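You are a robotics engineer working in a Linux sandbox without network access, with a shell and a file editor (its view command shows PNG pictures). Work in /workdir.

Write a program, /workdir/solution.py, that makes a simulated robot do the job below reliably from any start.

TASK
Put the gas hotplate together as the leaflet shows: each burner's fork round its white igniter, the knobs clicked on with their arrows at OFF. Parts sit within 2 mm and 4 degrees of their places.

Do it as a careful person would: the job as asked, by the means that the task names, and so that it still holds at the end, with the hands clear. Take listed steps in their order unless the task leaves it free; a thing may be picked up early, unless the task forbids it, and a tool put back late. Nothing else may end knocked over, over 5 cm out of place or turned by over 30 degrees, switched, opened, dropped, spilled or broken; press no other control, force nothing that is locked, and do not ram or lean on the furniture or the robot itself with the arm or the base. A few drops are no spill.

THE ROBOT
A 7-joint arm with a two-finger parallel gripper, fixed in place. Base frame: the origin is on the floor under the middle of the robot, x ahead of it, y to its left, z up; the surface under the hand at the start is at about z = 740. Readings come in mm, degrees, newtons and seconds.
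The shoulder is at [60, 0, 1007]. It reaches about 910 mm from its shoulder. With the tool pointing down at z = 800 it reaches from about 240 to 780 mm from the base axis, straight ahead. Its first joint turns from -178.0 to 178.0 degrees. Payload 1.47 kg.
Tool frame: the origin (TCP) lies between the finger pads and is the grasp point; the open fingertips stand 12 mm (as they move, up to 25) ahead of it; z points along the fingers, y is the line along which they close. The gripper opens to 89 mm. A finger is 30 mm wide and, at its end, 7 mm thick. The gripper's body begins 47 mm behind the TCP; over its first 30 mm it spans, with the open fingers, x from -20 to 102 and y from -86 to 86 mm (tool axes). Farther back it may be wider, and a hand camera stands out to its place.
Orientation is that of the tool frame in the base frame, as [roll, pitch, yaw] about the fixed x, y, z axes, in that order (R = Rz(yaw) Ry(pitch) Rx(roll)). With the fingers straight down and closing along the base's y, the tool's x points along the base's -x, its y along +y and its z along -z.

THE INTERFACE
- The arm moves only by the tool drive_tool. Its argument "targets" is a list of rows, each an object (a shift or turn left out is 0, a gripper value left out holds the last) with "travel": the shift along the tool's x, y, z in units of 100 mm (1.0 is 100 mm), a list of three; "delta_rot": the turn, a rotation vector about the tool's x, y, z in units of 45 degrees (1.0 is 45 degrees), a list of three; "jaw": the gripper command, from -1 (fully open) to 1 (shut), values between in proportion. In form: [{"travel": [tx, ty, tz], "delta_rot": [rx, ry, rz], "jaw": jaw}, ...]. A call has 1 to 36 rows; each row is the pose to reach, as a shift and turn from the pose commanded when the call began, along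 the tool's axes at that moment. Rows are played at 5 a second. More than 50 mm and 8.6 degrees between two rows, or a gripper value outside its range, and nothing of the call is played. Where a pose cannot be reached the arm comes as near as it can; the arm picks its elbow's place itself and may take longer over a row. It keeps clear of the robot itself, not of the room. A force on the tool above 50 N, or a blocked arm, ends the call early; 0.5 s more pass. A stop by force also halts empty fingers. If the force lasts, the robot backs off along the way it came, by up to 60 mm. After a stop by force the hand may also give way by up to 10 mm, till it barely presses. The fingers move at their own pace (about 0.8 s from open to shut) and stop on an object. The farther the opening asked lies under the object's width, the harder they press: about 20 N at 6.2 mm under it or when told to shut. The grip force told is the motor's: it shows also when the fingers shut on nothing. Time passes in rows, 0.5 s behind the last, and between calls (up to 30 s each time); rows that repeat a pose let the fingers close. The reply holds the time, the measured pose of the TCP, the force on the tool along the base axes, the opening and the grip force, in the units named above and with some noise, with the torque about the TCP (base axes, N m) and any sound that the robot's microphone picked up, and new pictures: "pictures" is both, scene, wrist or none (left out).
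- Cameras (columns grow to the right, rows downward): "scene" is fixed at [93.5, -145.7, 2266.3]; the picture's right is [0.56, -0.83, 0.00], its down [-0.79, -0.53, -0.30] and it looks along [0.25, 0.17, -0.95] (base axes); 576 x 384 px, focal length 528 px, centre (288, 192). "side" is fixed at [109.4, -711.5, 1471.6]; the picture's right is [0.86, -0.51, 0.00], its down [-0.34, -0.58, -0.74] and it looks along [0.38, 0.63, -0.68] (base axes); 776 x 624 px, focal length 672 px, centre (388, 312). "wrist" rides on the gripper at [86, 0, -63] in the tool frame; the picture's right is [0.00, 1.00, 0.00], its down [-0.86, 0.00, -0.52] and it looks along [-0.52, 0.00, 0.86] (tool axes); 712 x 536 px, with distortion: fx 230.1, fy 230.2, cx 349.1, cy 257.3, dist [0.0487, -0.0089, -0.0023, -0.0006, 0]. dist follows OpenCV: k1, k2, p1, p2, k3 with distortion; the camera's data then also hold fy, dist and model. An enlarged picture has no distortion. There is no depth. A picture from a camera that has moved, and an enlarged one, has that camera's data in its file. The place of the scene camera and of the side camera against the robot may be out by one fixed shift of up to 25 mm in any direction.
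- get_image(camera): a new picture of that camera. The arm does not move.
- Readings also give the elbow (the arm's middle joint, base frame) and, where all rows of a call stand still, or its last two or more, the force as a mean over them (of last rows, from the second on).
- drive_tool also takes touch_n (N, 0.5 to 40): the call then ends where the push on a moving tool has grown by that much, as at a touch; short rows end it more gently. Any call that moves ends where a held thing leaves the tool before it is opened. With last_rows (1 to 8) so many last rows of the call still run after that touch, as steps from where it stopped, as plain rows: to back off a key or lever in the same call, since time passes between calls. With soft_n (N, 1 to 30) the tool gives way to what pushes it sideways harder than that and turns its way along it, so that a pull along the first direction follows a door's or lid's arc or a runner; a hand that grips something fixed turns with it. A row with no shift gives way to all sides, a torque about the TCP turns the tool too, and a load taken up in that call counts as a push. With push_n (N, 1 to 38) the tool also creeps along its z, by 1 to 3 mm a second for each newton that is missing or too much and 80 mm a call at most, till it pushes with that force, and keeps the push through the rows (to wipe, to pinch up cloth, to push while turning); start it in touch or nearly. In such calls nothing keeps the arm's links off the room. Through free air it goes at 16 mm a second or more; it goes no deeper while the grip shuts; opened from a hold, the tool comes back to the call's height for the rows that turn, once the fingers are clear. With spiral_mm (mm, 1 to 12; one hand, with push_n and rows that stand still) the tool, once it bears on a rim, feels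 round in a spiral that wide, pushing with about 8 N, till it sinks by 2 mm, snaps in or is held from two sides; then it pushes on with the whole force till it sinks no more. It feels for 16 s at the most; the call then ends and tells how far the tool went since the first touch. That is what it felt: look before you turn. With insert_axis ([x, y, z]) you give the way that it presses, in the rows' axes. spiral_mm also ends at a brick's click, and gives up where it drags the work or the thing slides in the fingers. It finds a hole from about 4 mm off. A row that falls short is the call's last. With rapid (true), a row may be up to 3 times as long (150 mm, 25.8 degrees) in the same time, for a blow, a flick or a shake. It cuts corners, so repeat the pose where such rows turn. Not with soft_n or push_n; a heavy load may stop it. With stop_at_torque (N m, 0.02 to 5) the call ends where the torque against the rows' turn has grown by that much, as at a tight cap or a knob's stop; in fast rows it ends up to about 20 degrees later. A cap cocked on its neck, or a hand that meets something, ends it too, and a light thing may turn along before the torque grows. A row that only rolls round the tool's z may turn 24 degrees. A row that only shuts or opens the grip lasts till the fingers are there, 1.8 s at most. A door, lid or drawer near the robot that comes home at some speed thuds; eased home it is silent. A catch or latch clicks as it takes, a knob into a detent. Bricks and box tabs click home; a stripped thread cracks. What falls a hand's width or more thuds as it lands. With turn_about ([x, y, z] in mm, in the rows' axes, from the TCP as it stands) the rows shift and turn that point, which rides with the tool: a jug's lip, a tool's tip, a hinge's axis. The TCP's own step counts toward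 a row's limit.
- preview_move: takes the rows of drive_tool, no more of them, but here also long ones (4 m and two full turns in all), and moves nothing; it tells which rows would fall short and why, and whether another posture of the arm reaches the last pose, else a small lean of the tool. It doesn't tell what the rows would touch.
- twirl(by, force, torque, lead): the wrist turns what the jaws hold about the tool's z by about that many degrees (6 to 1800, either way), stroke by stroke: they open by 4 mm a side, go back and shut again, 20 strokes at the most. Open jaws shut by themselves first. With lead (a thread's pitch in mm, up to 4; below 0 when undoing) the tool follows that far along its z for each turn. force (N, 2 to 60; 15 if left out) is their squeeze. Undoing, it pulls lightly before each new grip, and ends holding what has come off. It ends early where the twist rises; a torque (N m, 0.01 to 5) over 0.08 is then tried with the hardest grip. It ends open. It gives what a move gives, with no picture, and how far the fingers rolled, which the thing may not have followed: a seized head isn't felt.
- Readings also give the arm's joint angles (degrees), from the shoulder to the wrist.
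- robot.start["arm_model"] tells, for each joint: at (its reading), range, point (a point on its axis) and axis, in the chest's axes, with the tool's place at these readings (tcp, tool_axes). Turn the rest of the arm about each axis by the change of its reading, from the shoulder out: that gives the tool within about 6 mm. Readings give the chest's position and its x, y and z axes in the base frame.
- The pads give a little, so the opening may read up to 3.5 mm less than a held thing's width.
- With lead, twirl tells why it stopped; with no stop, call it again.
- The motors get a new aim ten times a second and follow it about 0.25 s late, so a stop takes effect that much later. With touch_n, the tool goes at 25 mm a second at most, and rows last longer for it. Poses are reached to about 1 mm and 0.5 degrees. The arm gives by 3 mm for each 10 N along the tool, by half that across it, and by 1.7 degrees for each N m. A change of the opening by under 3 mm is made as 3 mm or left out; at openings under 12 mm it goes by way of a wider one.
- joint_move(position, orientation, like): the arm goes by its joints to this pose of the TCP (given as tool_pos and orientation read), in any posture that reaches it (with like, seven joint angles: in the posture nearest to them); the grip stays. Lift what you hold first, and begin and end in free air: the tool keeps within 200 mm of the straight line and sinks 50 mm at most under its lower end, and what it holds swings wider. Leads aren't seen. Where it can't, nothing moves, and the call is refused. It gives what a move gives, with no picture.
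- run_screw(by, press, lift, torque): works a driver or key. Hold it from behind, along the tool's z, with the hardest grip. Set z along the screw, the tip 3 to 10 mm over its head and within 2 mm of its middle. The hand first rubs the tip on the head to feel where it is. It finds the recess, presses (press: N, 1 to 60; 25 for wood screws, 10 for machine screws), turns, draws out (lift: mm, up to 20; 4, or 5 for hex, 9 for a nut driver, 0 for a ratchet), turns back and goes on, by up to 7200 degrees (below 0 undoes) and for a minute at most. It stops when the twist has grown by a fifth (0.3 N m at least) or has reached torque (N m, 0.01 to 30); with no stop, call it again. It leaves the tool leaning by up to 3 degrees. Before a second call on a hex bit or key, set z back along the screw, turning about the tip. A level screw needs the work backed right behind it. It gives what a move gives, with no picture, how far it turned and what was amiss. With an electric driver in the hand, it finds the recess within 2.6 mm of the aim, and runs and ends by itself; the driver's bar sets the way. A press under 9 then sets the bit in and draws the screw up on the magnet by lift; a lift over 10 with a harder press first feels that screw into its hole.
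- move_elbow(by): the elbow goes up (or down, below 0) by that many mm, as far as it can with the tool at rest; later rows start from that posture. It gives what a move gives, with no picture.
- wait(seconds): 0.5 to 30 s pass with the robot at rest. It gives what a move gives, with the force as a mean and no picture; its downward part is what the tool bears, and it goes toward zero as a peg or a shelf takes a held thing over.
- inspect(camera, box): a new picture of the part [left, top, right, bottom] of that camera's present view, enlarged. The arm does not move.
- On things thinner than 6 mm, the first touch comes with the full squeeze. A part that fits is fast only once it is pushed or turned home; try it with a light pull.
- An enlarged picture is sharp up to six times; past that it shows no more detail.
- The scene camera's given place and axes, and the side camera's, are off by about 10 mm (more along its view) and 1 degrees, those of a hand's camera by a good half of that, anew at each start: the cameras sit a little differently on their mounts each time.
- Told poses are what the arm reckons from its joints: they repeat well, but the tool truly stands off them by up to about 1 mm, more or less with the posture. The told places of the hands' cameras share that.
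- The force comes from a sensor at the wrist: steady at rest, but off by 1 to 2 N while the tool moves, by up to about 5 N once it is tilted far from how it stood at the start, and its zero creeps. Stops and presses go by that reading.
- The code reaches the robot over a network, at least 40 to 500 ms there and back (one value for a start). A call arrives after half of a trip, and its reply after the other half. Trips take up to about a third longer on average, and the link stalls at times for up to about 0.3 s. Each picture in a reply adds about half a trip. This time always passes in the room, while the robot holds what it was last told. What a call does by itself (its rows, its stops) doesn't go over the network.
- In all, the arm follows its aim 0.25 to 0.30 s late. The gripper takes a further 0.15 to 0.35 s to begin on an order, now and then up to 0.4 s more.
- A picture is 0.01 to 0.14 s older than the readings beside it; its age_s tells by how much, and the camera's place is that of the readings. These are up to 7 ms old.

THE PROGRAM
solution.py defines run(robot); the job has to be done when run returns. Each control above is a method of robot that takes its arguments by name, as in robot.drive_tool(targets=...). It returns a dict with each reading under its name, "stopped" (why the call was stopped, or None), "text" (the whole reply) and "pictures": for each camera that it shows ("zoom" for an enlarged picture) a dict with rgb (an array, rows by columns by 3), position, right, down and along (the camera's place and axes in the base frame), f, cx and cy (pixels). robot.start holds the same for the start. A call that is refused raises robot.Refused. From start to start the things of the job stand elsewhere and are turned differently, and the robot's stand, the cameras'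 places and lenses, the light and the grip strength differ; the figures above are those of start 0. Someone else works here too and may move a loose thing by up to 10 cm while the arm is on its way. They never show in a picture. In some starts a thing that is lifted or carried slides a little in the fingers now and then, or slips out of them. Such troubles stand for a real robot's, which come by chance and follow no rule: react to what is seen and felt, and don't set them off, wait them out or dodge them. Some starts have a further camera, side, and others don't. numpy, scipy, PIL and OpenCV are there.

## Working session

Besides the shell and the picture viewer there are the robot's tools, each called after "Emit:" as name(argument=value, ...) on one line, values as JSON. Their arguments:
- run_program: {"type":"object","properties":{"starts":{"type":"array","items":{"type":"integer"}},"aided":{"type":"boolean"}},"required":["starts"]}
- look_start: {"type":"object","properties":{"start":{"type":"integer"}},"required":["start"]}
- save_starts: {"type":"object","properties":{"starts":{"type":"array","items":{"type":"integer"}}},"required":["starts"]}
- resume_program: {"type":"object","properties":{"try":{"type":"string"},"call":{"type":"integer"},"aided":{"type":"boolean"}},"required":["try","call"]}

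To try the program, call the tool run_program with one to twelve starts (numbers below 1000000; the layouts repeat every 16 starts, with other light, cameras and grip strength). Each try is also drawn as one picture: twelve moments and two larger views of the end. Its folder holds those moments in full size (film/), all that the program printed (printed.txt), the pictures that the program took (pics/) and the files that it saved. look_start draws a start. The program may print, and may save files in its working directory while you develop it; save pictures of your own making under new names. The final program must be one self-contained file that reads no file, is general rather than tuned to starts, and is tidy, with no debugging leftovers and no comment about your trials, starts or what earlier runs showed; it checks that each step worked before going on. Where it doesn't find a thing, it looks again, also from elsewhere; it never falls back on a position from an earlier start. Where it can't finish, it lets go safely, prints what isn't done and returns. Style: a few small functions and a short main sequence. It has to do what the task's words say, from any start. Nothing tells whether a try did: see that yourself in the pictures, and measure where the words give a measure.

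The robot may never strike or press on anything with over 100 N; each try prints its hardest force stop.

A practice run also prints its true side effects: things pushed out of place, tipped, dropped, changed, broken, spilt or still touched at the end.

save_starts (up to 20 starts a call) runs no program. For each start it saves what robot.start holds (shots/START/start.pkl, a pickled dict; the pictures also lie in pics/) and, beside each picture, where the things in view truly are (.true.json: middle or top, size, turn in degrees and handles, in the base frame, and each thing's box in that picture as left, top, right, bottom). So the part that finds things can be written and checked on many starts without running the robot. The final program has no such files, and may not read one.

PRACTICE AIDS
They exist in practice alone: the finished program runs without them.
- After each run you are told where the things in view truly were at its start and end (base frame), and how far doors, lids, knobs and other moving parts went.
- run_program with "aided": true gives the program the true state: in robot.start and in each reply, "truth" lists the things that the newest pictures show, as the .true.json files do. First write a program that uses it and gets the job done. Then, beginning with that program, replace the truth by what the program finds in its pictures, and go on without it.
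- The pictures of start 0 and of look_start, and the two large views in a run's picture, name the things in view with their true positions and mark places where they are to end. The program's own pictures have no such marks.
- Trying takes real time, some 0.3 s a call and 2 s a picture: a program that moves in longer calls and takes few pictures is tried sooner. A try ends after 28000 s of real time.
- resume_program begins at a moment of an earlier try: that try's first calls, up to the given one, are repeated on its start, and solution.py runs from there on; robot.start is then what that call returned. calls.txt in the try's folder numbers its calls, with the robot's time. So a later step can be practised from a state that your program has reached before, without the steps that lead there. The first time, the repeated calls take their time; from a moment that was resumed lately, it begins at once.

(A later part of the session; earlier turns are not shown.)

```bash
cd /workdir; ls; wc -l src/*.py; cat src/a_geometry.py src/b_parts.py src/c_arm.py
```

```text
__pycache__
build.sh
cal1.pkl
cal1b.pkl
cases.pkl
dbg
dev.py
devlib.py
geo.py
gr.sh
lg.sh
m.py
mkcases.py
mkflip.py
pics
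rec.sh
refine.py
rows149.pkl
rows191.pkl
rows234.pkl
runs
sheet.py
shots
show.py
solution.py
src
src_v15
src_v17
src_v18
src_v19
src_v20
src_v21
src_v22
start0
t1.py
t10.py
t11.py
t12.py
t13.py
t14.py
t15.py
t16.py
t17.py
t18.py
t19.py
t2.py
t20.py
t21.py
t22.py
t23.py
t24.py
t25.py
t26.out
t26.pkl
t26.py
t26all.pkl
t27.py
t28.py
t29.py
t3.py
t30.err
t30.out
t30.py
t31.py
t32.py
t33.py
t34.py
t35.py
t36.py
t37.py
t38.py
t39.py
t4.py
t40.py
t41.py
t42.py
t43.py
t5.py
t6.py
t7.py
t8.py
t9.py
v
   74 src/a_geometry.py
  190 src/b_parts.py
  153 src/c_arm.py
  210 src/d_vision.py
   99 src/e_survey.py
   96 src/f_job.py
  149 src/g_find.py
  174 src/g_hunt.py
  252 src/h_handle.py
  113 src/i_main.py
 1510 total
"""Puts the gas hotplate together, in the order of its leaflet.

The hand camera is calibrated on the hotplate. Each part is then found by its colour, measured by
fitting its known edges, picked up, measured again in the fingers, lowered on to its seat by touch
and checked. Lengths are in mm, angles in degrees; poses are 4 x 4 matrices.
"""
from contextlib import suppress
from dataclasses import dataclass
from functools import cached_property

import cv2
import numpy as np
from numpy.linalg import inv, norm
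from scipy.spatial.transform import Rotation

UP = np.array([0.0, 0.0, 1.0])


class Trouble(Exception):
    """A step did not work out."""


# ---------------------------------------------------------------- poses

def frame(*values):
    """The pose for a shift and a rotation vector: x, y, z, rx, ry, rz (0 where left out)."""
    return frames(np.r_[values, np.zeros(6 - len(values))])


def frames(values):
    """The same as frame, for an array of such rows."""
    poses = np.zeros(values.shape[:-1] + (4, 4))
    poses[..., :3, :3] = Rotation.from_rotvec(values[..., 3:], degrees=True).as_matrix()
    poses[..., :3, 3] = values[..., :3]
    poses[..., 3, 3] = 1
    return poses


def values_of(pose):
    """The inverse of frames."""
    turn = Rotation.from_matrix(pose[..., :3, :3]).as_rotvec(degrees=True)
    return np.concatenate([pose[..., :3, 3], turn], axis=-1)


def spin(angle):
    return frame(0, 0, 0, 0, 0, angle)


def raised(pose, by):
    return frame(0, 0, by) @ pose


def apply(pose, points):
    return np.asarray(points, float) @ np.swapaxes(pose[..., :3, :3], -1, -2) + pose[..., None, :3, 3]


def wrap(angle, period=360):
    return (angle + period / 2) % period - period / 2


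def heading(pose):
    """The turn about the vertical, read from the pose's y axis."""
    return np.degrees(np.arctan2(-pose[..., 0, 1], pose[..., 1, 1]))


def lean(pose):
    """The angle by which the pose's z axis is tipped from upright."""
    return np.degrees(np.arccos(np.clip(pose[..., 2, 2], -1, 1)))


def unit(vectors):
    return vectors / norm(vectors, axis=-1, keepdims=True)


# ---------------------------------------------------------------- the hotplate and its parts
# A shape is a list of edge samples. Each holds four corners of the solid's cross-section (the one
# that stands out most, as seen from the camera, makes the edge), the edge's direction, its shade
# (1 where the solid is brighter than what lies beside it, -1 where darker, 0 if unknown) and the
# side from which it is seen.

TOP, BOTH, BOTTOM = 1, 0, -1


def samples(points, along, section, side, shade):
    out = np.cross(along, UP)
    corners = [points + way * out + z * UP for way, z in (section * 4)[:4]]
    return np.stack(corners + [along, np.tile((shade, side, 0), (len(along), 1))], axis=1)


def circle(section, side=BOTH, shade=0, hole=False, at=(0, 0)):
    """The outline of a turned solid, or of a hole in one; section lists (radius, height)."""
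    count = int(np.clip(section[0][0] * 3.1, 31, 101))
    angle = np.arange(count) * 2 * np.pi / count
    way = -1 if hole else 1
    along = way * np.c_[-np.sin(angle), np.cos(angle), 0 * angle]
    return samples(np.r_[at, 0.0], along, [(way * r, z) for r, z in section], side, shade)


def line(start, end, section, side, shade, step):
    """A straight edge with the solid on its left; section lists (way to the right, height)."""
    start, end = np.r_[start, 0.0], np.r_[end, 0.0]
    count = max(2, int(norm(end - start) / step))
    points = start + np.outer((np.arange(count) + 0.5) / count, end - start)
    return samples(points, np.tile(unit(end - start), (count, 1)), section, side, shade)


def bar(start, end, half, low, high, shade, step):
    """Both long edges of a level bar."""
    return np.vstack([line(a, b, [(half, low), (half, high)], BOTH, shade, step) for a, b in ((start, end), (end, start))])


def drip_ring(outer, inner):
    return np.vstack([circle([(outer, 0), (outer, 14)]), circle([(outer - 2, 14)], TOP, 1, hole=True),
                      circle([(inner + 1.2, 0), (inner, 7.5)], hole=True), circle([(inner + 2, 6.5)], TOP)])


def burner_body(flange, dot, top):
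    prongs = [bar((x, -flange - 1), (x, -flange - 11.5), 2.5, 14, 17.8, 1, 1) for x in (-6.4, 6.4)]
    tips = [line((x - 2, -flange - 12.1), (x + 2, -flange - 12.1), [(0, 14), (0, 17.8)], BOTH, 1, 1) for x in (-6.4, 6.4)]
    upper = [circle([(dot, top)], TOP, -1), circle([(flange, 17.8)], TOP)]
    lower = [circle([(flange - 2, 14)], BOTTOM), circle([(14, 1), (14, 13)], BOTTOM), circle([(9.4, 0)], BOTTOM, hole=True)]
    return np.vstack([circle([(flange - 2, 14), (flange, 16), (flange, 17.8)])] + upper + lower + prongs + tips)


def flame_ring(outer, inner, top, bore):
    return np.vstack([circle([(outer, 0), (outer, top)]), circle([(bore, 0), (inner, top)], hole=True),
                      circle([(outer, top)], TOP), circle([(inner, top)], TOP, hole=True),
                      circle([(outer, 0)], BOTTOM), circle([(bore, 0)], BOTTOM, hole=True)])


def cap(outer, boss, inner=None):
    edges = [circle([(outer, 6), (outer, 12), (outer - 2, 14)], BOTH, -1), circle([(outer - 2, 14)], TOP, 1),
             circle([(boss, 0)], BOTTOM), circle([(boss + 1, 0), (boss + 1, 6)], BOTTOM)]
    if inner:
        edges.append(circle([(inner, 0), (inner, 14)], hole=True))
    return np.vstack(edges)


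def grate(half):
    edges = []
    for x, y in ((1, 0), (0, 1), (-1, 0), (0, -1)):
        out, side = np.array([x, y]), np.array([-y, x])
        edges.append(bar(half * out - (half - 6) * side, half * out + (half - 6) * side, 3.3, 25.3, 31.5, -1, 7))
        edges.append(bar(32 * out, (half - 5) * out, 3.4, 58.3, 66, -1, 5))
        edges.append(circle([(4, 0), (4, 12)], BOTTOM, -1, at=half * (out + side))[::4])
    return np.vstack(edges)


def knob():
    arrow = [(0, 14.3), (-4.5, 5.5), (-1.9, 5.5), (-1.9, -2.8), (1.9, -2.8), (1.9, 5.5), (4.5, 5.5)]
    edges = [line(a, b, [(0, 27.1)], TOP, 1, 1) for a, b in zip(arrow, arrow[1:] + arrow[:1])]
    edges += [bar((0, -15), (0, 15), 5.7, 15, 25.8, 0, 3), bar((-4, 0), (4, 0), 16.4, 15, 25.8, 0, 2)]
    return np.vstack(edges + [circle([(17.9, 0), (17.9, 12), (15.9, 14)]), circle([(3.5, 0)], BOTTOM, 1, hole=True)])


@dataclass(eq=False)
class Part:
    """A part, in its own frame: the origin is the middle of its underside."""
    name: str
    shape: np.ndarray
    colour: str
    radii: tuple        # inner and outer radius of the face that shows this colour
    face: float         # that face's height
    hold: tuple         # where the fingertips go; they close along y
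    width: float        # the opening when it is held there
    waist: tuple        # a place (x, y, z) that can be gripped whichever way up it lies, and the opening there
    seat: tuple         # its place on the hotplate
    entry: float        # it may meet the hotplate from this far over its seat
    period: int = 0     # the least turn that leaves it the same; 0 for a round part
    gap: float = 0      # on its seat, the fingers can hold it only so much higher
    release: float = 7  # the fingers open by this much to let it go
    pose: np.ndarray = None
    lost: bool = False
    clicked: bool = False
    done: bool = False
    steps: int = 0      # how often it has been looked for or handled

    def depth(self, points):
        """How far points (x, y) lie inside the face that shows the part's colour."""
        inner, outer = self.radii
        radius = norm(points, np.inf if self.period == 90 else 2, axis=-1)
        return np.minimum(outer - radius, radius - inner if inner else outer)

    @cached_property
    def face_points(self):
        grid = np.mgrid[-99.5:100:3, -99.5:100:3].reshape(2, -1).T
        return np.insert(grid[self.depth(grid) > 1], 2, self.face, axis=1)

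    @cached_property
    def middle(self):
        return frame(0, 0, self.points[:, 2].max() / 2)

    @cached_property
    def points(self):
        """Points all over the part."""
        return np.unique(np.vstack([self.shape[:, :4].reshape(-1, 3), self.face_points]).round(), axis=0)


# The hotplate's frame: the origin is on its top, under the large burner; y points away from the knobs.
DECK = 60
OUTLINE = [(-120, -194), (340, -194), (340, 116), (-120, 116)]
LARGE, SMALL = (0, 0), (235, 0)
PLATES = [(LARGE, 62), (SMALL, 40)]
IGNITERS = [(0, -57), (235, -35)]
STEMS = [(-50, -151), (50, -151), (235, -151)]
SOCKETS = [(x + i * half, j * half) for x, half in ((0, 97), (235, 78)) for i in (-1, 1) for j in (-1, 1)]
PLATE_EDGES = np.vstack([circle([(r - 0.2, 0), (r - 0.2, 3.8), (r - 1.4, 5)], shade=-1, at=at) for at, r in PLATES])
FITTING_EDGES = np.vstack([circle([(11, 0), (11, 6)], at=at) for at in SOCKETS]
                          + [circle([(8, 6)], at=at) for at in SOCKETS]
                          + [circle([(12, 0), (12, 3)], at=at) for at in STEMS])


def leaflet_parts():
    """The loose parts, in the order in which the leaflet puts them on."""
    return [
        Part("large drip ring", drip_ring(89, 62.4), "white", (63, 89), 9,
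             (0, 87.4, 4), 3, (0, 74.8, 4, 28), (*LARGE, 0), 38),
        Part("small drip ring", drip_ring(67.3, 40.8), "white", (41, 67), 9,
             (0, 65.4, 4), 3.5, (0, 52.6, 4, 29), (*SMALL, 0), 38),
        Part("large burner body", burner_body(50, 4.9, 31), "white", (0, 50), 18,
             (0, 0, 19.5), 18, (0, 0, 3, 27), (*LARGE, 5.5), 19, 360),
        Part("small burner body", burner_body(28, 12.5, 28.7), "white", (0, 28), 18,
             (0, 0, 19.5), 33, (0, 0, 3, 27), (*SMALL, 5.5), 19, 360),
        Part("inner flame crown", flame_ring(15.8, 10.6, 21, 10.4), "brass", (9.5, 16), 21,
             (0, 0, 6), 31, (0, 0, 10, 31), (*LARGE, 25.5), 12),
        Part("large flame ring", flame_ring(48.6, 37.3, 17, 39.5), "brass", (36.3, 48), 17,
             (0, 41.3, 3), 14, (0, 41.3, 7, 15), (*LARGE, 25.5), 22, gap=5),
        Part("small flame ring", flame_ring(26.9, 18.2, 17, 18), "brass", (17, 26.5), 17,
             (0, 0, 4), 53, (0, 0, 8, 53), (*SMALL, 25.5), 12),
        Part("inner burner disc", cap(18, 7.8), "black", (0, 18), 12,
             (0, 0, 4), 36, (0, 0, 8, 36), (*LARGE, 40.5), 7),
        Part("black ring cap", cap(50.8, 37, 35), "black", (35, 50), 12,
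             (0, 41.2, 7.7), 19, (0, 41.2, 8, 20), (*LARGE, 36.5), 19, release=3.5),
        Part("small burner disc", cap(29, 15.2), "black", (0, 29), 12,
             (0, 0, 4), 58, (0, 0, 8, 58), (*SMALL, 36.5), 7),
        Part("large grate", grate(97), "black", (94, 100), 29,
             (42, 0, 50.5), 7, (42, 0, 59, 7), (*LARGE, 0), 16, 90),
        Part("small grate", grate(78), "black", (75, 81), 29,
             (43, 0, 52.5), 7, (42, 0, 59, 7), (*SMALL, 0), 16, 90),
    ] + [Part("red gas knob", knob(), "red", (0, 18), 14,
              (0, 0, 14.5), 12, (0, 0, 7, 36), (*at, 3), 14, 360) for at in STEMS]


TILTS = np.array([0, 12, 20, 26, 32, 38, 44])


def grips(part):
    """The tool's poses on a part's hold: by turn about the part, by side of the camera, by tilt (camera up)."""
    turns = [90] if part.colour == "red" else range(0, 360, 90 if part.period == 90 else 10)
    deeper = np.minimum(TILTS / 4, part.hold[2] - 3) * (part.hold[1] > 0)
    tilted = [frame(-max(15 - tilt / 2, 5), 0, depth, 0, tilt) @ frame(15, 0, -tip_depth(part.width))
              for tilt, depth in zip(TILTS, deeper)]
    return np.array([[spin(turn) @ frame(*part.hold, 0, 0, side) @ frame(0, 0, 0, 180) @ tilted for side in (180, 0)]
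                     for turn in turns])


def waist_grips(part, aside, bite):
    """The tool's poses on a part's waist, from every side; the fingertips go so far aside of it and beyond it."""
    *place, width = part.waist
    pitched = np.array([frame(0, 0, 0, 0, pitch) for pitch in range(0, 360, 10)]) @ frame(aside, 0, bite - tip_depth(width))
    return np.vstack([spin(turn) @ frame(*place, 0, 0, side) @ pitched
                      for turn in range(0, 360, 90 if part.period == 90 else 15) for side in (180, 0)])


# ---------------------------------------------------------------- the arm

SHOULDER = np.array([60.0, 0.0, 1007.0])
WIDEST = 89


def tip_depth(width):
    """How far the fingertips stand ahead of the TCP: they swing on links of 55 mm."""
    return np.sqrt(55 ** 2 - (width / 2 - 8.9) ** 2) - 29.5


def hand_boxes(width):
    """The fingers and the gripper's body as boxes (least corner, greatest corner) in the tool frame."""
    gap, tip = width / 2, tip_depth(width)
    finger = np.array([[(-15, gap, tip - 39), (15, gap + 7, tip)],
                       [(-8, gap, tip - 39), (8, gap + 13, tip - 11)],
                       [(-17, gap, tip - 55), (17, gap + 28, tip - 36)],
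                       [(-17, gap, -95), (17, min(gap + 65, 86), tip - 55)]])
    return np.vstack([finger, np.sort(finger * (1, -1, 1), axis=1), [[(-20, -50, -170), (20, 50, -47)]]])


def hand_points(width):
    """Points all over the hand, with its camera and the wrist."""
    mounts = [[(68, -20, -95), (108, 20, -42)], [(-60, -17, -130), (-20, 17, -75)], [(-48, -48, -290), (48, 48, -130)]]
    grids = [np.meshgrid(*map(np.linspace, low, high, np.minimum((high - low) // 10 + 2, 5).astype(int)))
             for low, high in np.vstack([hand_boxes(width), mounts])]
    return np.vstack([np.reshape(grid, (3, -1)).T for grid in grids])


def bearing(pose):
    """The direction from the shoulder to a pose."""
    return np.degrees(np.arctan2(pose[..., 1, 3], pose[..., 0, 3] - SHOULDER[0]))


def wrist_roll(tool):
    """0 where the camera is on the hand's far side. The last joint cannot pass 180."""
    return wrap(heading(tool) + 180 - bearing(tool))


def hand_pose(point, roll=0, tilt=0):
    """The tool pointing down at a point, at this wrist roll, then tilted with its camera up."""
    at = frame(*point)
    return at @ spin(bearing(at) + roll) @ frame(0, 0, 0, 180) @ frame(0, 0, 0, 0, tilt)


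def between(start, goal, step):
    """Poses from the start to a goal that is turned little against it."""
    change = values_of(inv(start) @ goal)
    count = int(max(norm(change[:3]) / step, norm(change[3:]) / 7.5)) + 1
    return list(start @ frames(np.outer(np.arange(1, count + 1) / count, change)))


def wrist_of(tool):
    """Where the middle of the wrist is, counted from the shoulder."""
    along = tool[..., :3, 2]
    flange = tool[..., :3, 3] - 247 * along - SHOULDER
    return flange - 76 * unit(flange - along * np.sum(flange * along, axis=-1, keepdims=True))


def strain(tool):
    """What tool poses cost the arm: near full stretch, at the end of the roll, or with a straight wrist."""
    wrist, roll = wrist_of(tool), abs(wrist_roll(tool))
    reach = norm(wrist, axis=-1)
    droop = np.arccos(np.clip((reach ** 2 + 352 ** 2 - 298 ** 2) / (2 * 352 * reach), -1, 1))[..., None]
    forearm = unit(wrist) * np.cos(droop) - unit(UP - unit(wrist) * unit(wrist)[..., 2:]) * np.sin(droop)
    bend = np.degrees(np.arccos(np.clip(np.sum(forearm * tool[..., :3, 2], axis=-1), -1, 1)))
    excess = np.maximum([reach - 600, reach - 635, 200 - reach, roll - 125, 30 - bend, 135 - lean(tool) - 0.42 * roll], 0)
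    return 0.5 * excess[0] + 20 * excess[1] + excess[2] + 0.05 * excess[3] ** 2 + 2 * excess[4] + 5 * excess[5]


class Arm:
    """Drives the tool through poses given in the base frame."""

    def __init__(self, robot):
        self.robot, self.heard = robot, ""
        self.note(robot.start)
        self.aim = self.pose

    def command(self, control, **arguments):
        try:
            self.note(control(**arguments))
        except self.robot.Refused as refusal:
            raise Trouble(f"the robot refused a move: {refusal}") from refusal

    def note(self, reply):
        self.reply = reply
        self.heard += reply.get("heard", "")
        self.width = reply["width"]
        self.pose = frame(*reply["tool_pos"])
        self.pose[:3, :3] = Rotation.from_euler("xyz", reply["orientation"], degrees=True).as_matrix()

    def play(self, poses, opening=None, **options):
        """One call, one row a pose. Tells whether it ran to its end."""
        steps = values_of(inv(self.aim) @ np.array(poses))
        rows = [{"travel": (step[:3] / 100).tolist(), "delta_rot": (step[3:] / 45).tolist()} for step in steps]
        if opening is not None:
            rows = [dict(row, jaw=float(np.clip(1 - 2 * opening / WIDEST, -1, 1))) for row in rows]
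        self.command(self.robot.drive_tool, targets=rows, **options)
        complete = not self.reply["stopped"] and not any(key.startswith("out of reach") for key in self.reply)
        self.aim = poses[-1] @ frames(values_of(inv(poses[-1]) @ self.pose) / 4) if complete else self.pose
        return complete

    def path(self, goal, step):
        """Poses on the straight line to the goal, turning the way that the last joint allows."""
        start, joint = self.aim, self.reply["joint angles"][6]
        roll = wrap(wrist_roll(start) + joint) - joint
        turn = wrist_roll(goal) - roll + wrap(bearing(goal) - bearing(start))
        if abs(wrap(turn)) < 15:
            turn = wrap(turn)
        rest = values_of(inv(start) @ spin(-turn) @ goal)[3:]
        shift = goal[:3, 3] - start[:3, 3]
        count = int(max(norm(shift) / step, (abs(turn) + norm(rest)) / 7.5)) + 1
        poses = []
        for share in np.arange(1, count + 1) / count:
            poses.append(spin(share * turn) @ start @ frame(0, 0, 0, *share * rest))
            poses[-1][:3, 3] = start[:3, 3] + share * shift
        return poses

    def follow(self, poses, opening=None, **options):
        return all(self.play(poses[k:k + 36], opening, **options) for k in range(0, len(poses), 36))

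    def go(self, goal, opening=None, step=40, **options):
        return self.follow(between(self.aim, goal, step), opening, **options)

    def insist(self, complete):
        if not complete:
            raise Trouble(f"the arm did not get to its goal: {self.reply['stopped'] or 'out of reach'}")

    def touches(self, goal, **options):
        """Feels its way towards a goal. Tells whether it met something first."""
        complete = self.go(goal, **options)
        self.insist(complete or "asked" in (self.reply["stopped"] or ""))
        return not complete

    def is_twisted(self):
        """Whether the arm has drifted from its plain posture: elbow up, wrist bent down."""
        _, _, upper_arm, _, forearm, wrist, _ = self.reply["joint angles"]
        return max(abs(upper_arm), abs(forearm)) > 50 or wrist < 10

    def untwist(self, goal):
        orientation = Rotation.from_matrix(goal[:3, :3]).as_euler("xyz", degrees=True)
        self.command(self.robot.joint_move, position=goal[:3, 3].tolist(), orientation=orientation.tolist(),
                     like=[float(bearing(goal)), -20, 0, 115, 0, 85, 0])
        self.aim = self.pose

    def raise_elbow(self):
        with suppress(Trouble):
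            self.command(self.robot.move_elbow, by=150)

    def set_fingers(self, opening):
        self.play([self.aim] * 3, opening)
```

```bash
cd /workdir; cat src/d_vision.py src/e_survey.py
```

```text
# ---------------------------------------------------------------- measuring with the hand camera

class View:
    """An enlarged (and so undistorted) picture, with the pose of the hand that took it."""

    def __init__(self, picture, eye):
        self.rgb = picture["rgb"].astype(np.float32)
        self.focal, self.centre = picture["f"], np.array([picture["cx"], picture["cy"]])
        self.eye, self.width = eye, eye.arm.width
        self.tool = told_pose(picture) @ inv(eye.told_mount)
        self.tool[:3, 3] = eye.arm.pose[:3, 3]
        bluish = self.rgb[(self.rgb[..., 2] > 1.2 * self.rgb[..., 0]) & (self.rgb[..., 2] > 60)]
        if len(bluish) > self.rgb[..., 0].size / 10:
            eye.table_colour = np.median(bluish, axis=0)
        self.table_colour = eye.table_colour

    @property
    def camera(self):
        return self.tool @ self.eye.mount

    def pixels(self, points):
        local = (points - self.camera[:3, 3]) @ self.camera[:3, :3]
        return self.centre + self.focal * local[..., :2] / np.maximum(local[..., 2:], 1)

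    def sample(self, image, points, border=cv2.BORDER_CONSTANT):
        """What an image that is laid over the picture holds at a table of points."""
        return cv2.remap(image, self.pixels(points).astype(np.float32), None, cv2.INTER_LINEAR, borderMode=border)

    def colours(self, points, blur=0.8):
        """The colours at a table of points; blur is in pixels."""
        return self.sample(cv2.GaussianBlur(self.rgb, (0, 0), blur), points, cv2.BORDER_REPLICATE)

    def unhidden(self):
        """An image that is 1 where the picture is not covered by the hand."""
        size = np.array(self.rgb.shape[1::-1])
        pixels = np.dstack(np.meshgrid(*[(np.arange(80) + 0.5) * length / 80 for length in size]))
        rays = np.insert((pixels - self.centre) / self.focal, 2, 1, axis=-1)
        return cv2.resize(np.float32(self.shows(apply(self.camera, 300 * rays))), size)

    def covered(self, points):
        """An image that is 1 where a cloud of points, some 3 mm apart, covers the picture."""
        image = np.zeros(self.rgb.shape[:2], np.float32)
        radii = 2.5 * self.focal / norm(points - self.camera[:3, 3], axis=1)
        for column, row, radius in np.c_[np.clip(self.pixels(points), -999, 9999), radii].round().astype(int).tolist():
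            cv2.circle(image, (column, row), radius, 1, -1)
        return image

    def shows(self, points):
        """Which points lie in the picture and not behind the hand."""
        pixels = self.pixels(points)
        free = np.all((pixels > 4) & (pixels < np.array(self.rgb.shape[1::-1]) - 5), axis=-1)
        lens = self.eye.mount[:3, 3]
        rays = (points - self.tool[:3, 3]) @ self.tool[:3, :3] - lens + 1e-9
        for low, high in hand_boxes(self.width):
            near, far = (low - 1.5 - lens) / rays, (high + 1.5 - lens) / rays
            enter, leave = np.minimum(near, far).max(axis=-1), np.maximum(near, far).min(axis=-1)
            free &= (enter > leave) | (enter > 1)
        return free

    def edges(self, shape, poses):
        """Where a shape's edges lie as seen from here, the directions across them, and which face the camera."""
        lens = apply(inv(poses), [self.camera[:3, 3]])
        above = np.where(lens[..., 2] > shape[:, 0, 2], 1, -1)
        across = unit(np.cross(shape[:, 0] - lens, shape[:, 4])) * above[..., None]
        outermost = np.einsum("nkd,...nd->...nk", shape[:, :4], across).argmax(axis=-1)
        return (apply(poses, shape[np.arange(len(shape)), outermost]), across @ np.swapaxes(poses[..., :3, :3], -1, -2),
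                above * shape[:, 5, 1] >= 0)

    def contrast(self, points, across, shade, scale):
        """How strong an edge is at each of a table of points, between samples about scale mm to its sides."""
        pixel = norm(points.mean(axis=(0, 1)) - self.camera[:3, 3]) / self.focal
        half = max(scale, 1.3 * pixel)
        beside = np.hstack([points - half * across, points + half * across])
        inner, outer = np.split(self.colours(beside, 0.6 * half / pixel), 2, axis=1)
        step = (inner - outer) * (0.8 + 80 / (15 + np.maximum(inner, outer).max(axis=-1, keepdims=True)))
        return norm(step, axis=-1) * (shade * step.sum(axis=-1) >= 0)


def told_pose(picture):
    pose = frame(*picture["position"])
    pose[:3, :3] = Rotation.from_matrix(np.c_[picture["right"], picture["down"], picture["along"]]).as_matrix()
    return pose


class Eye:
    """The hand camera. Its mount is its pose in the tool frame."""

    def __init__(self, robot, arm):
        self.robot, self.arm = robot, arm
        picture = robot.start["pictures"]["wrist"]
        self.lens = np.array([[picture["f"], 0, picture["cx"]], [0, picture.get("fy", picture["f"]), picture["cy"]], [0, 0, 1]])
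        self.distortion = np.array(picture.get("dist", np.zeros(5)), float)
        self.size = np.array(picture["rgb"].shape[1::-1])
        self.mount = self.told_mount = inv(arm.pose) @ told_pose(picture)
        self.table_colour = np.array([90.0, 115.0, 150.0])

    def look(self, points=None):
        """A picture that takes in these points, or the whole view."""
        middle = half = self.size / 2
        if points is not None:
            local = apply(inv(self.arm.pose @ self.mount), points)
            rays = np.clip(local / np.maximum(local[:, 2:], 1), -1.7, 1.7)
            pixels = cv2.projectPoints(rays, np.zeros(3), np.zeros(3), self.lens, self.distortion)[0][:, 0]
            low, high = np.clip(pixels.min(axis=0), 0, self.size), np.clip(pixels.max(axis=0), 0, self.size)
            half = half * np.clip(np.max((high - low) / self.size) * 1.1, 1 / 7, 1)
            middle = np.clip((low + high) / 2, half, self.size - half)
        box = np.r_[middle - half, middle + half].round().astype(int).tolist()
        return View(self.robot.inspect(camera="wrist", box=box)["pictures"]["zoom"], self)


def extent(shape, pose, margin):
    """Points round a shape, to frame a picture of it."""
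    points = shape[:, :4].reshape(-1, 3)[::3]
    return apply(pose, np.vstack([points + margin * np.array(way) for way in ((1, 0, 0), (-1, 0, 0), (0, 1, 0), (0, -1, 0))]))


def edge_score(shape, views, poses, scale):
    """For each pose, how well the shape's edges fall on edges of the pictures."""
    total = 0
    for view in views:
        points, _, facing = view.edges(shape, poses[0])
        seen = facing & view.shows(points)
        if seen.any():
            strength = view.contrast(*view.edges(shape[seen], poses)[:2], shape[seen, 5, 0], scale)
            total = total + np.sum(strength / (strength + 40), axis=1)
    return total + np.zeros(len(poses))


def search(shape, views, pose, spread, pivot):
    """The best pose within about a spread of this one, by random trials that close in."""
    random = np.random.default_rng(0)
    shape = shape[random.permutation(len(shape))[:220]]
    levers = norm(shape[:, 0] - pivot[:3, 3], axis=1).mean() * np.pi / 180
    reach = np.max(spread * [1, 1, 1, levers, levers, levers])
    trials, size = np.zeros((1, 6)), reach
    while True:
        trials = trials[np.arange(500) % len(trials)]
        trials[20:] += random.normal(size=(480, 6)) * np.minimum(spread, size / np.r_[1, 1, 1, levers, levers, levers])
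        poses = pose @ pivot @ frames(trials) @ inv(pivot)
        score = edge_score(shape, views, poses, max(size / 3, 0.3)) - 0.5 * np.sum((trials / spread) ** 2, axis=1)
        trials = trials[np.argsort(-score)[:20]]
        if size < 0.5:
            return pose @ pivot @ frames(trials[0]) @ inv(pivot)
        size *= 0.55


def edge_offsets(shape, view, pose, reach):
    """For each edge sample in view: its place, the direction across it, the way to the picture's edge, a weight."""
    points, across, facing = view.edges(shape, pose)
    seen = facing & view.shows(points)
    points, across, ways = points[seen], across[seen], np.linspace(-reach, reach, 31)
    if not seen.any():
        return points, across, np.zeros(0), np.zeros(0)
    strength = view.contrast(points[:, None] + ways[:, None] * across[:, None], across[:, None], shape[seen, 5, :1], reach / 8)
    left, mid, right = strength[:, :-2], strength[:, 1:-1], strength[:, 2:]
    peaks = mid * (mid >= left) * (mid > right)
    rows, best = np.arange(len(points)), np.argmax(peaks * np.exp(-(ways[1:-1] / reach) ** 2), axis=1)
    left, mid, right, peak = (a[rows, best] for a in (left, mid, right, peaks))
    fraction = np.clip(0.5 * (right - left) / np.maximum(2 * mid - left - right, 1e-6), -1, 1)
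    return points, across, ways[best + 1] + fraction * (ways[1] - ways[0]), peak ** 2 / (peak ** 2 + 15 ** 2)


def motion_rows(points, across, pose):
    """How far edges move across themselves for small shifts and turns about a pose."""
    across = across @ pose[:3, :3]
    return np.hstack([across, np.radians(np.cross(apply(inv(pose), points), across))])


def robust_step(rows, offsets, weights, scale, spread, so_far):
    """The change that best closes the offsets, ignoring stray ones; the total change is expected within spread."""
    step = np.zeros(len(spread))
    for _ in range(6):
        weight = weights / (1 + ((offsets - rows @ step) / scale) ** 2) / 0.6 ** 2
        step = np.linalg.solve((rows.T * weight) @ rows + np.diag(spread ** -2.0),
                               (rows.T * weight) @ offsets - so_far / spread ** 2)
    return step


def fit(shape, views, pose, spread, pivot=np.eye(4)):
    """A shape's pose, and the share of its edges that the pictures confirm.

    spread tells how far off the given pose may be: three shifts and three turns, in the pivot's frame."""
    spread = np.maximum(spread, 1e-3)
    found = search(shape, views, pose, spread, pivot)
    for reach in (1.5, 1.0, 0.8, 0.8):
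        points, across, offsets, weights = map(np.concatenate, zip(*[edge_offsets(shape, v, found, reach) for v in views]))
        rows = motion_rows(points, across, found @ pivot)
        step = robust_step(rows, offsets, weights, reach / 4, spread, values_of(inv(pose @ pivot) @ found @ pivot))
        found = found @ pivot @ frames(step) @ inv(pivot)
    confirmed = np.sum(weights * (abs(offsets - rows @ step) < 0.4))
    return found, confirmed / max(len(weights), len(shape) / 4)


def calibrate(eye, views, base):
    """Fits the camera's mount and the hotplate's pose together to views of its two plates."""
    spread, start = np.array([50, 50, 20, 0.05, 0.05, 20, 8, 8, 8, 1.5, 1.5, 1.5]), base
    for reach in (14, 10, 6, 4, 2.5, 1.5, 1.2):
        rows, offsets, weights = [], [], []
        for view in views:
            points, across, offset, weight = edge_offsets(PLATE_EDGES, view, base, reach)
            rows.append(np.hstack([motion_rows(points, across, base), -motion_rows(points, across, view.camera)]))
            offsets.append(offset)
            weights.append(weight)
        rows, offsets, weights = map(np.concatenate, (rows, offsets, weights))
        so_far = np.r_[values_of(inv(start) @ base), values_of(inv(eye.told_mount) @ eye.mount)]
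        step = robust_step(rows, offsets, weights, reach / 2.5, spread, so_far)
        base, eye.mount = base @ frames(step[:6]), eye.mount @ frames(step[6:])
    return base, np.mean(weights * (abs(offsets - rows @ step) < 0.8))


# ---------------------------------------------------------------- finding things on the table
# A map is an array over the table, with a row for each y and a column for each x.

CELL = 2
LEAFLET_SLOPE = 2.5
CORNER = np.array([100, -860])
MAP = CORNER + CELL * np.dstack(np.meshgrid(np.arange(510), np.arange(860))).astype(float)


def cells(points):
    """The maps' column and row under each point."""
    return np.clip(np.rint((points[..., :2] - CORNER) / CELL), 0, np.array(MAP.shape[1::-1]) - 1).astype(np.int32)


def ramp(values, zero, one):
    return np.clip((values - zero) / (one - zero), 0, 1)


def tints(colours):
    """How much colours, given as shares of the table's, look like the table and like each kind of part."""
    red, green, blue = np.moveaxis(colours, -1, 0)
    warmth, yellowness = (red - blue) / (red + blue + 0.1), (green - blue) / (green + blue + 0.1)
    neutral, redness = ramp(warmth, 0.45, 0.33), ramp((red - 2 * green + blue) / (red + green + 0.1), 0.13, 0.25)
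    return {"table": ramp(warmth, 0.1, 0.06) * ramp(green, 0.3, 0.5),
            "white": ramp(warmth + 0.15 * (green - 1), 0.05, 0.11) * ramp(green, 0.45, 0.65) * neutral,
            "cream": ramp(warmth, 0.1, 0.16) * ramp(green, 1, 1.25) * neutral,
            "black": ramp(green + 0.27 * ramp(warmth, 0.12, 0.02), 0.65, 0.4) * neutral,
            "brass": ramp(yellowness, 0.18, 0.27) * (1 - redness) * ramp(green, 0.25, 0.45),
            "red": redness}


def tint_maps(views, height):
    """Maps of the tints at this height, with the uneven light taken out; 0 where no picture reaches."""
    points = np.dstack([MAP, np.full(MAP.shape[:2], height)])
    total, weights, coarse = 1e-6, 1e-6, points[2::5, 2::5]
    for view in views:
        weight = view.shows(coarse) * unit(coarse - view.camera[:3, 3])[..., 2] ** 6
        weight = cv2.resize(cv2.erode(weight, np.ones((3, 3))), MAP.shape[1::-1])[..., None]
        total, weights = total + weight * view.colours(points, 0.5) / view.table_colour, weights + weight
    colours = np.float32(total / weights)
    bare = np.float32((colours[..., :1] < 1.25 * colours[..., 2:]) & (abs(colours[..., 1:2] - 1.05) < 0.35))
    table = (cv2.blur(colours * bare, (70, 70)) + 0.02) / (cv2.blur(bare, (70, 70))[..., None] + 0.02)
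    return {name: tint * (weights[..., 0] > 1e-4) for name, tint in tints(colours / table).items()}


def match(inside, outside, depth, size, period):
    """The place and turn at which an outline best has one map inside it and the other round it, and its score.

    depth tells for points (x, y) how far inside the outline they lie."""
    steps = np.arange(-(size // CELL) - 8, size // CELL + 9) * CELL
    grid = np.dstack([*np.meshgrid(steps, steps), np.zeros((len(steps),) * 2)])
    best = -1, None
    for turn in range(0, period or 1, 4):
        inward = depth((grid @ spin(turn)[:3, :3])[..., :2])
        score = 1
        for layer, zone in ((inside, inward > 0), (outside, (inward < -4) & (inward > -12))):
            score = score * cv2.filter2D(np.float32(layer), -1, np.float32(zone / zone.sum()))
        _, peak, _, (column, row) = cv2.minMaxLoc(score)
        if peak > best[0]:
            best = peak, frame(*MAP[row, column], 0, 0, 0, turn)
    return best


def deck_depth(points):
    """How far points lie inside the hotplate's bare top."""
    low, high = np.array(OUTLINE[0]), np.array(OUTLINE[2])
    rim = np.minimum(points - low, high - points).min(axis=-1)
    return np.min([rim] + [norm(points - at, axis=-1) - radius for at, radius in PLATES], axis=0)


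def find_hotplate(views, height):
    cream = tint_maps(views, height)["cream"]
    score, pose = match(cream, 1 - cream, deck_depth, 400, 360)
    if score < 0.5:
        raise Trouble("the hotplate is not to be seen")
    return raised(pose, height)


def find_part(part, views, floor, free):
    """Where a part lies on a surface, looked for where the map free is set. None if it is not there."""
    looks = tint_maps(views, floor + part.face)
    inside = np.maximum(looks[part.colour], 0.35 * (1 - looks["table"])) * free
    outside = (1 - looks[part.colour] + looks["table"]) / 2
    score, pose = match(inside, outside, part.depth, int(part.radii[1] * 1.5), part.period % 360)
    return raised(pose, floor) if score > 0.4 else None


def table_and_leaflet(views, base):
    """A map of the table's top round the hotplate, and one of how high the leaflet stands over it."""
    blue = tint_maps(views, base[2, 3] - DECK)["table"] > 0.5
    blue = cv2.morphologyEx(np.uint8(blue), cv2.MORPH_OPEN, np.ones((15, 15)))
    top = cv2.fillConvexPoly(np.zeros_like(blue), cv2.convexHull(cv2.findNonZero(blue)), 1)
    cv2.fillConvexPoly(top, cells(apply(base, np.c_[OUTLINE, np.zeros(4)])), 0)
    paper = cv2.morphologyEx(top & ~blue, cv2.MORPH_OPEN, np.ones((110, 15)))
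    paper[MAP[..., 0] < base[0, 3] + 200] = 0
    behind = np.maximum.accumulate(cv2.dilate(paper, np.ones((15, 9))), axis=1)
    return top & ~behind, np.minimum(np.cumsum(behind, axis=1) * CELL * LEAFLET_SLOPE, 400)
```

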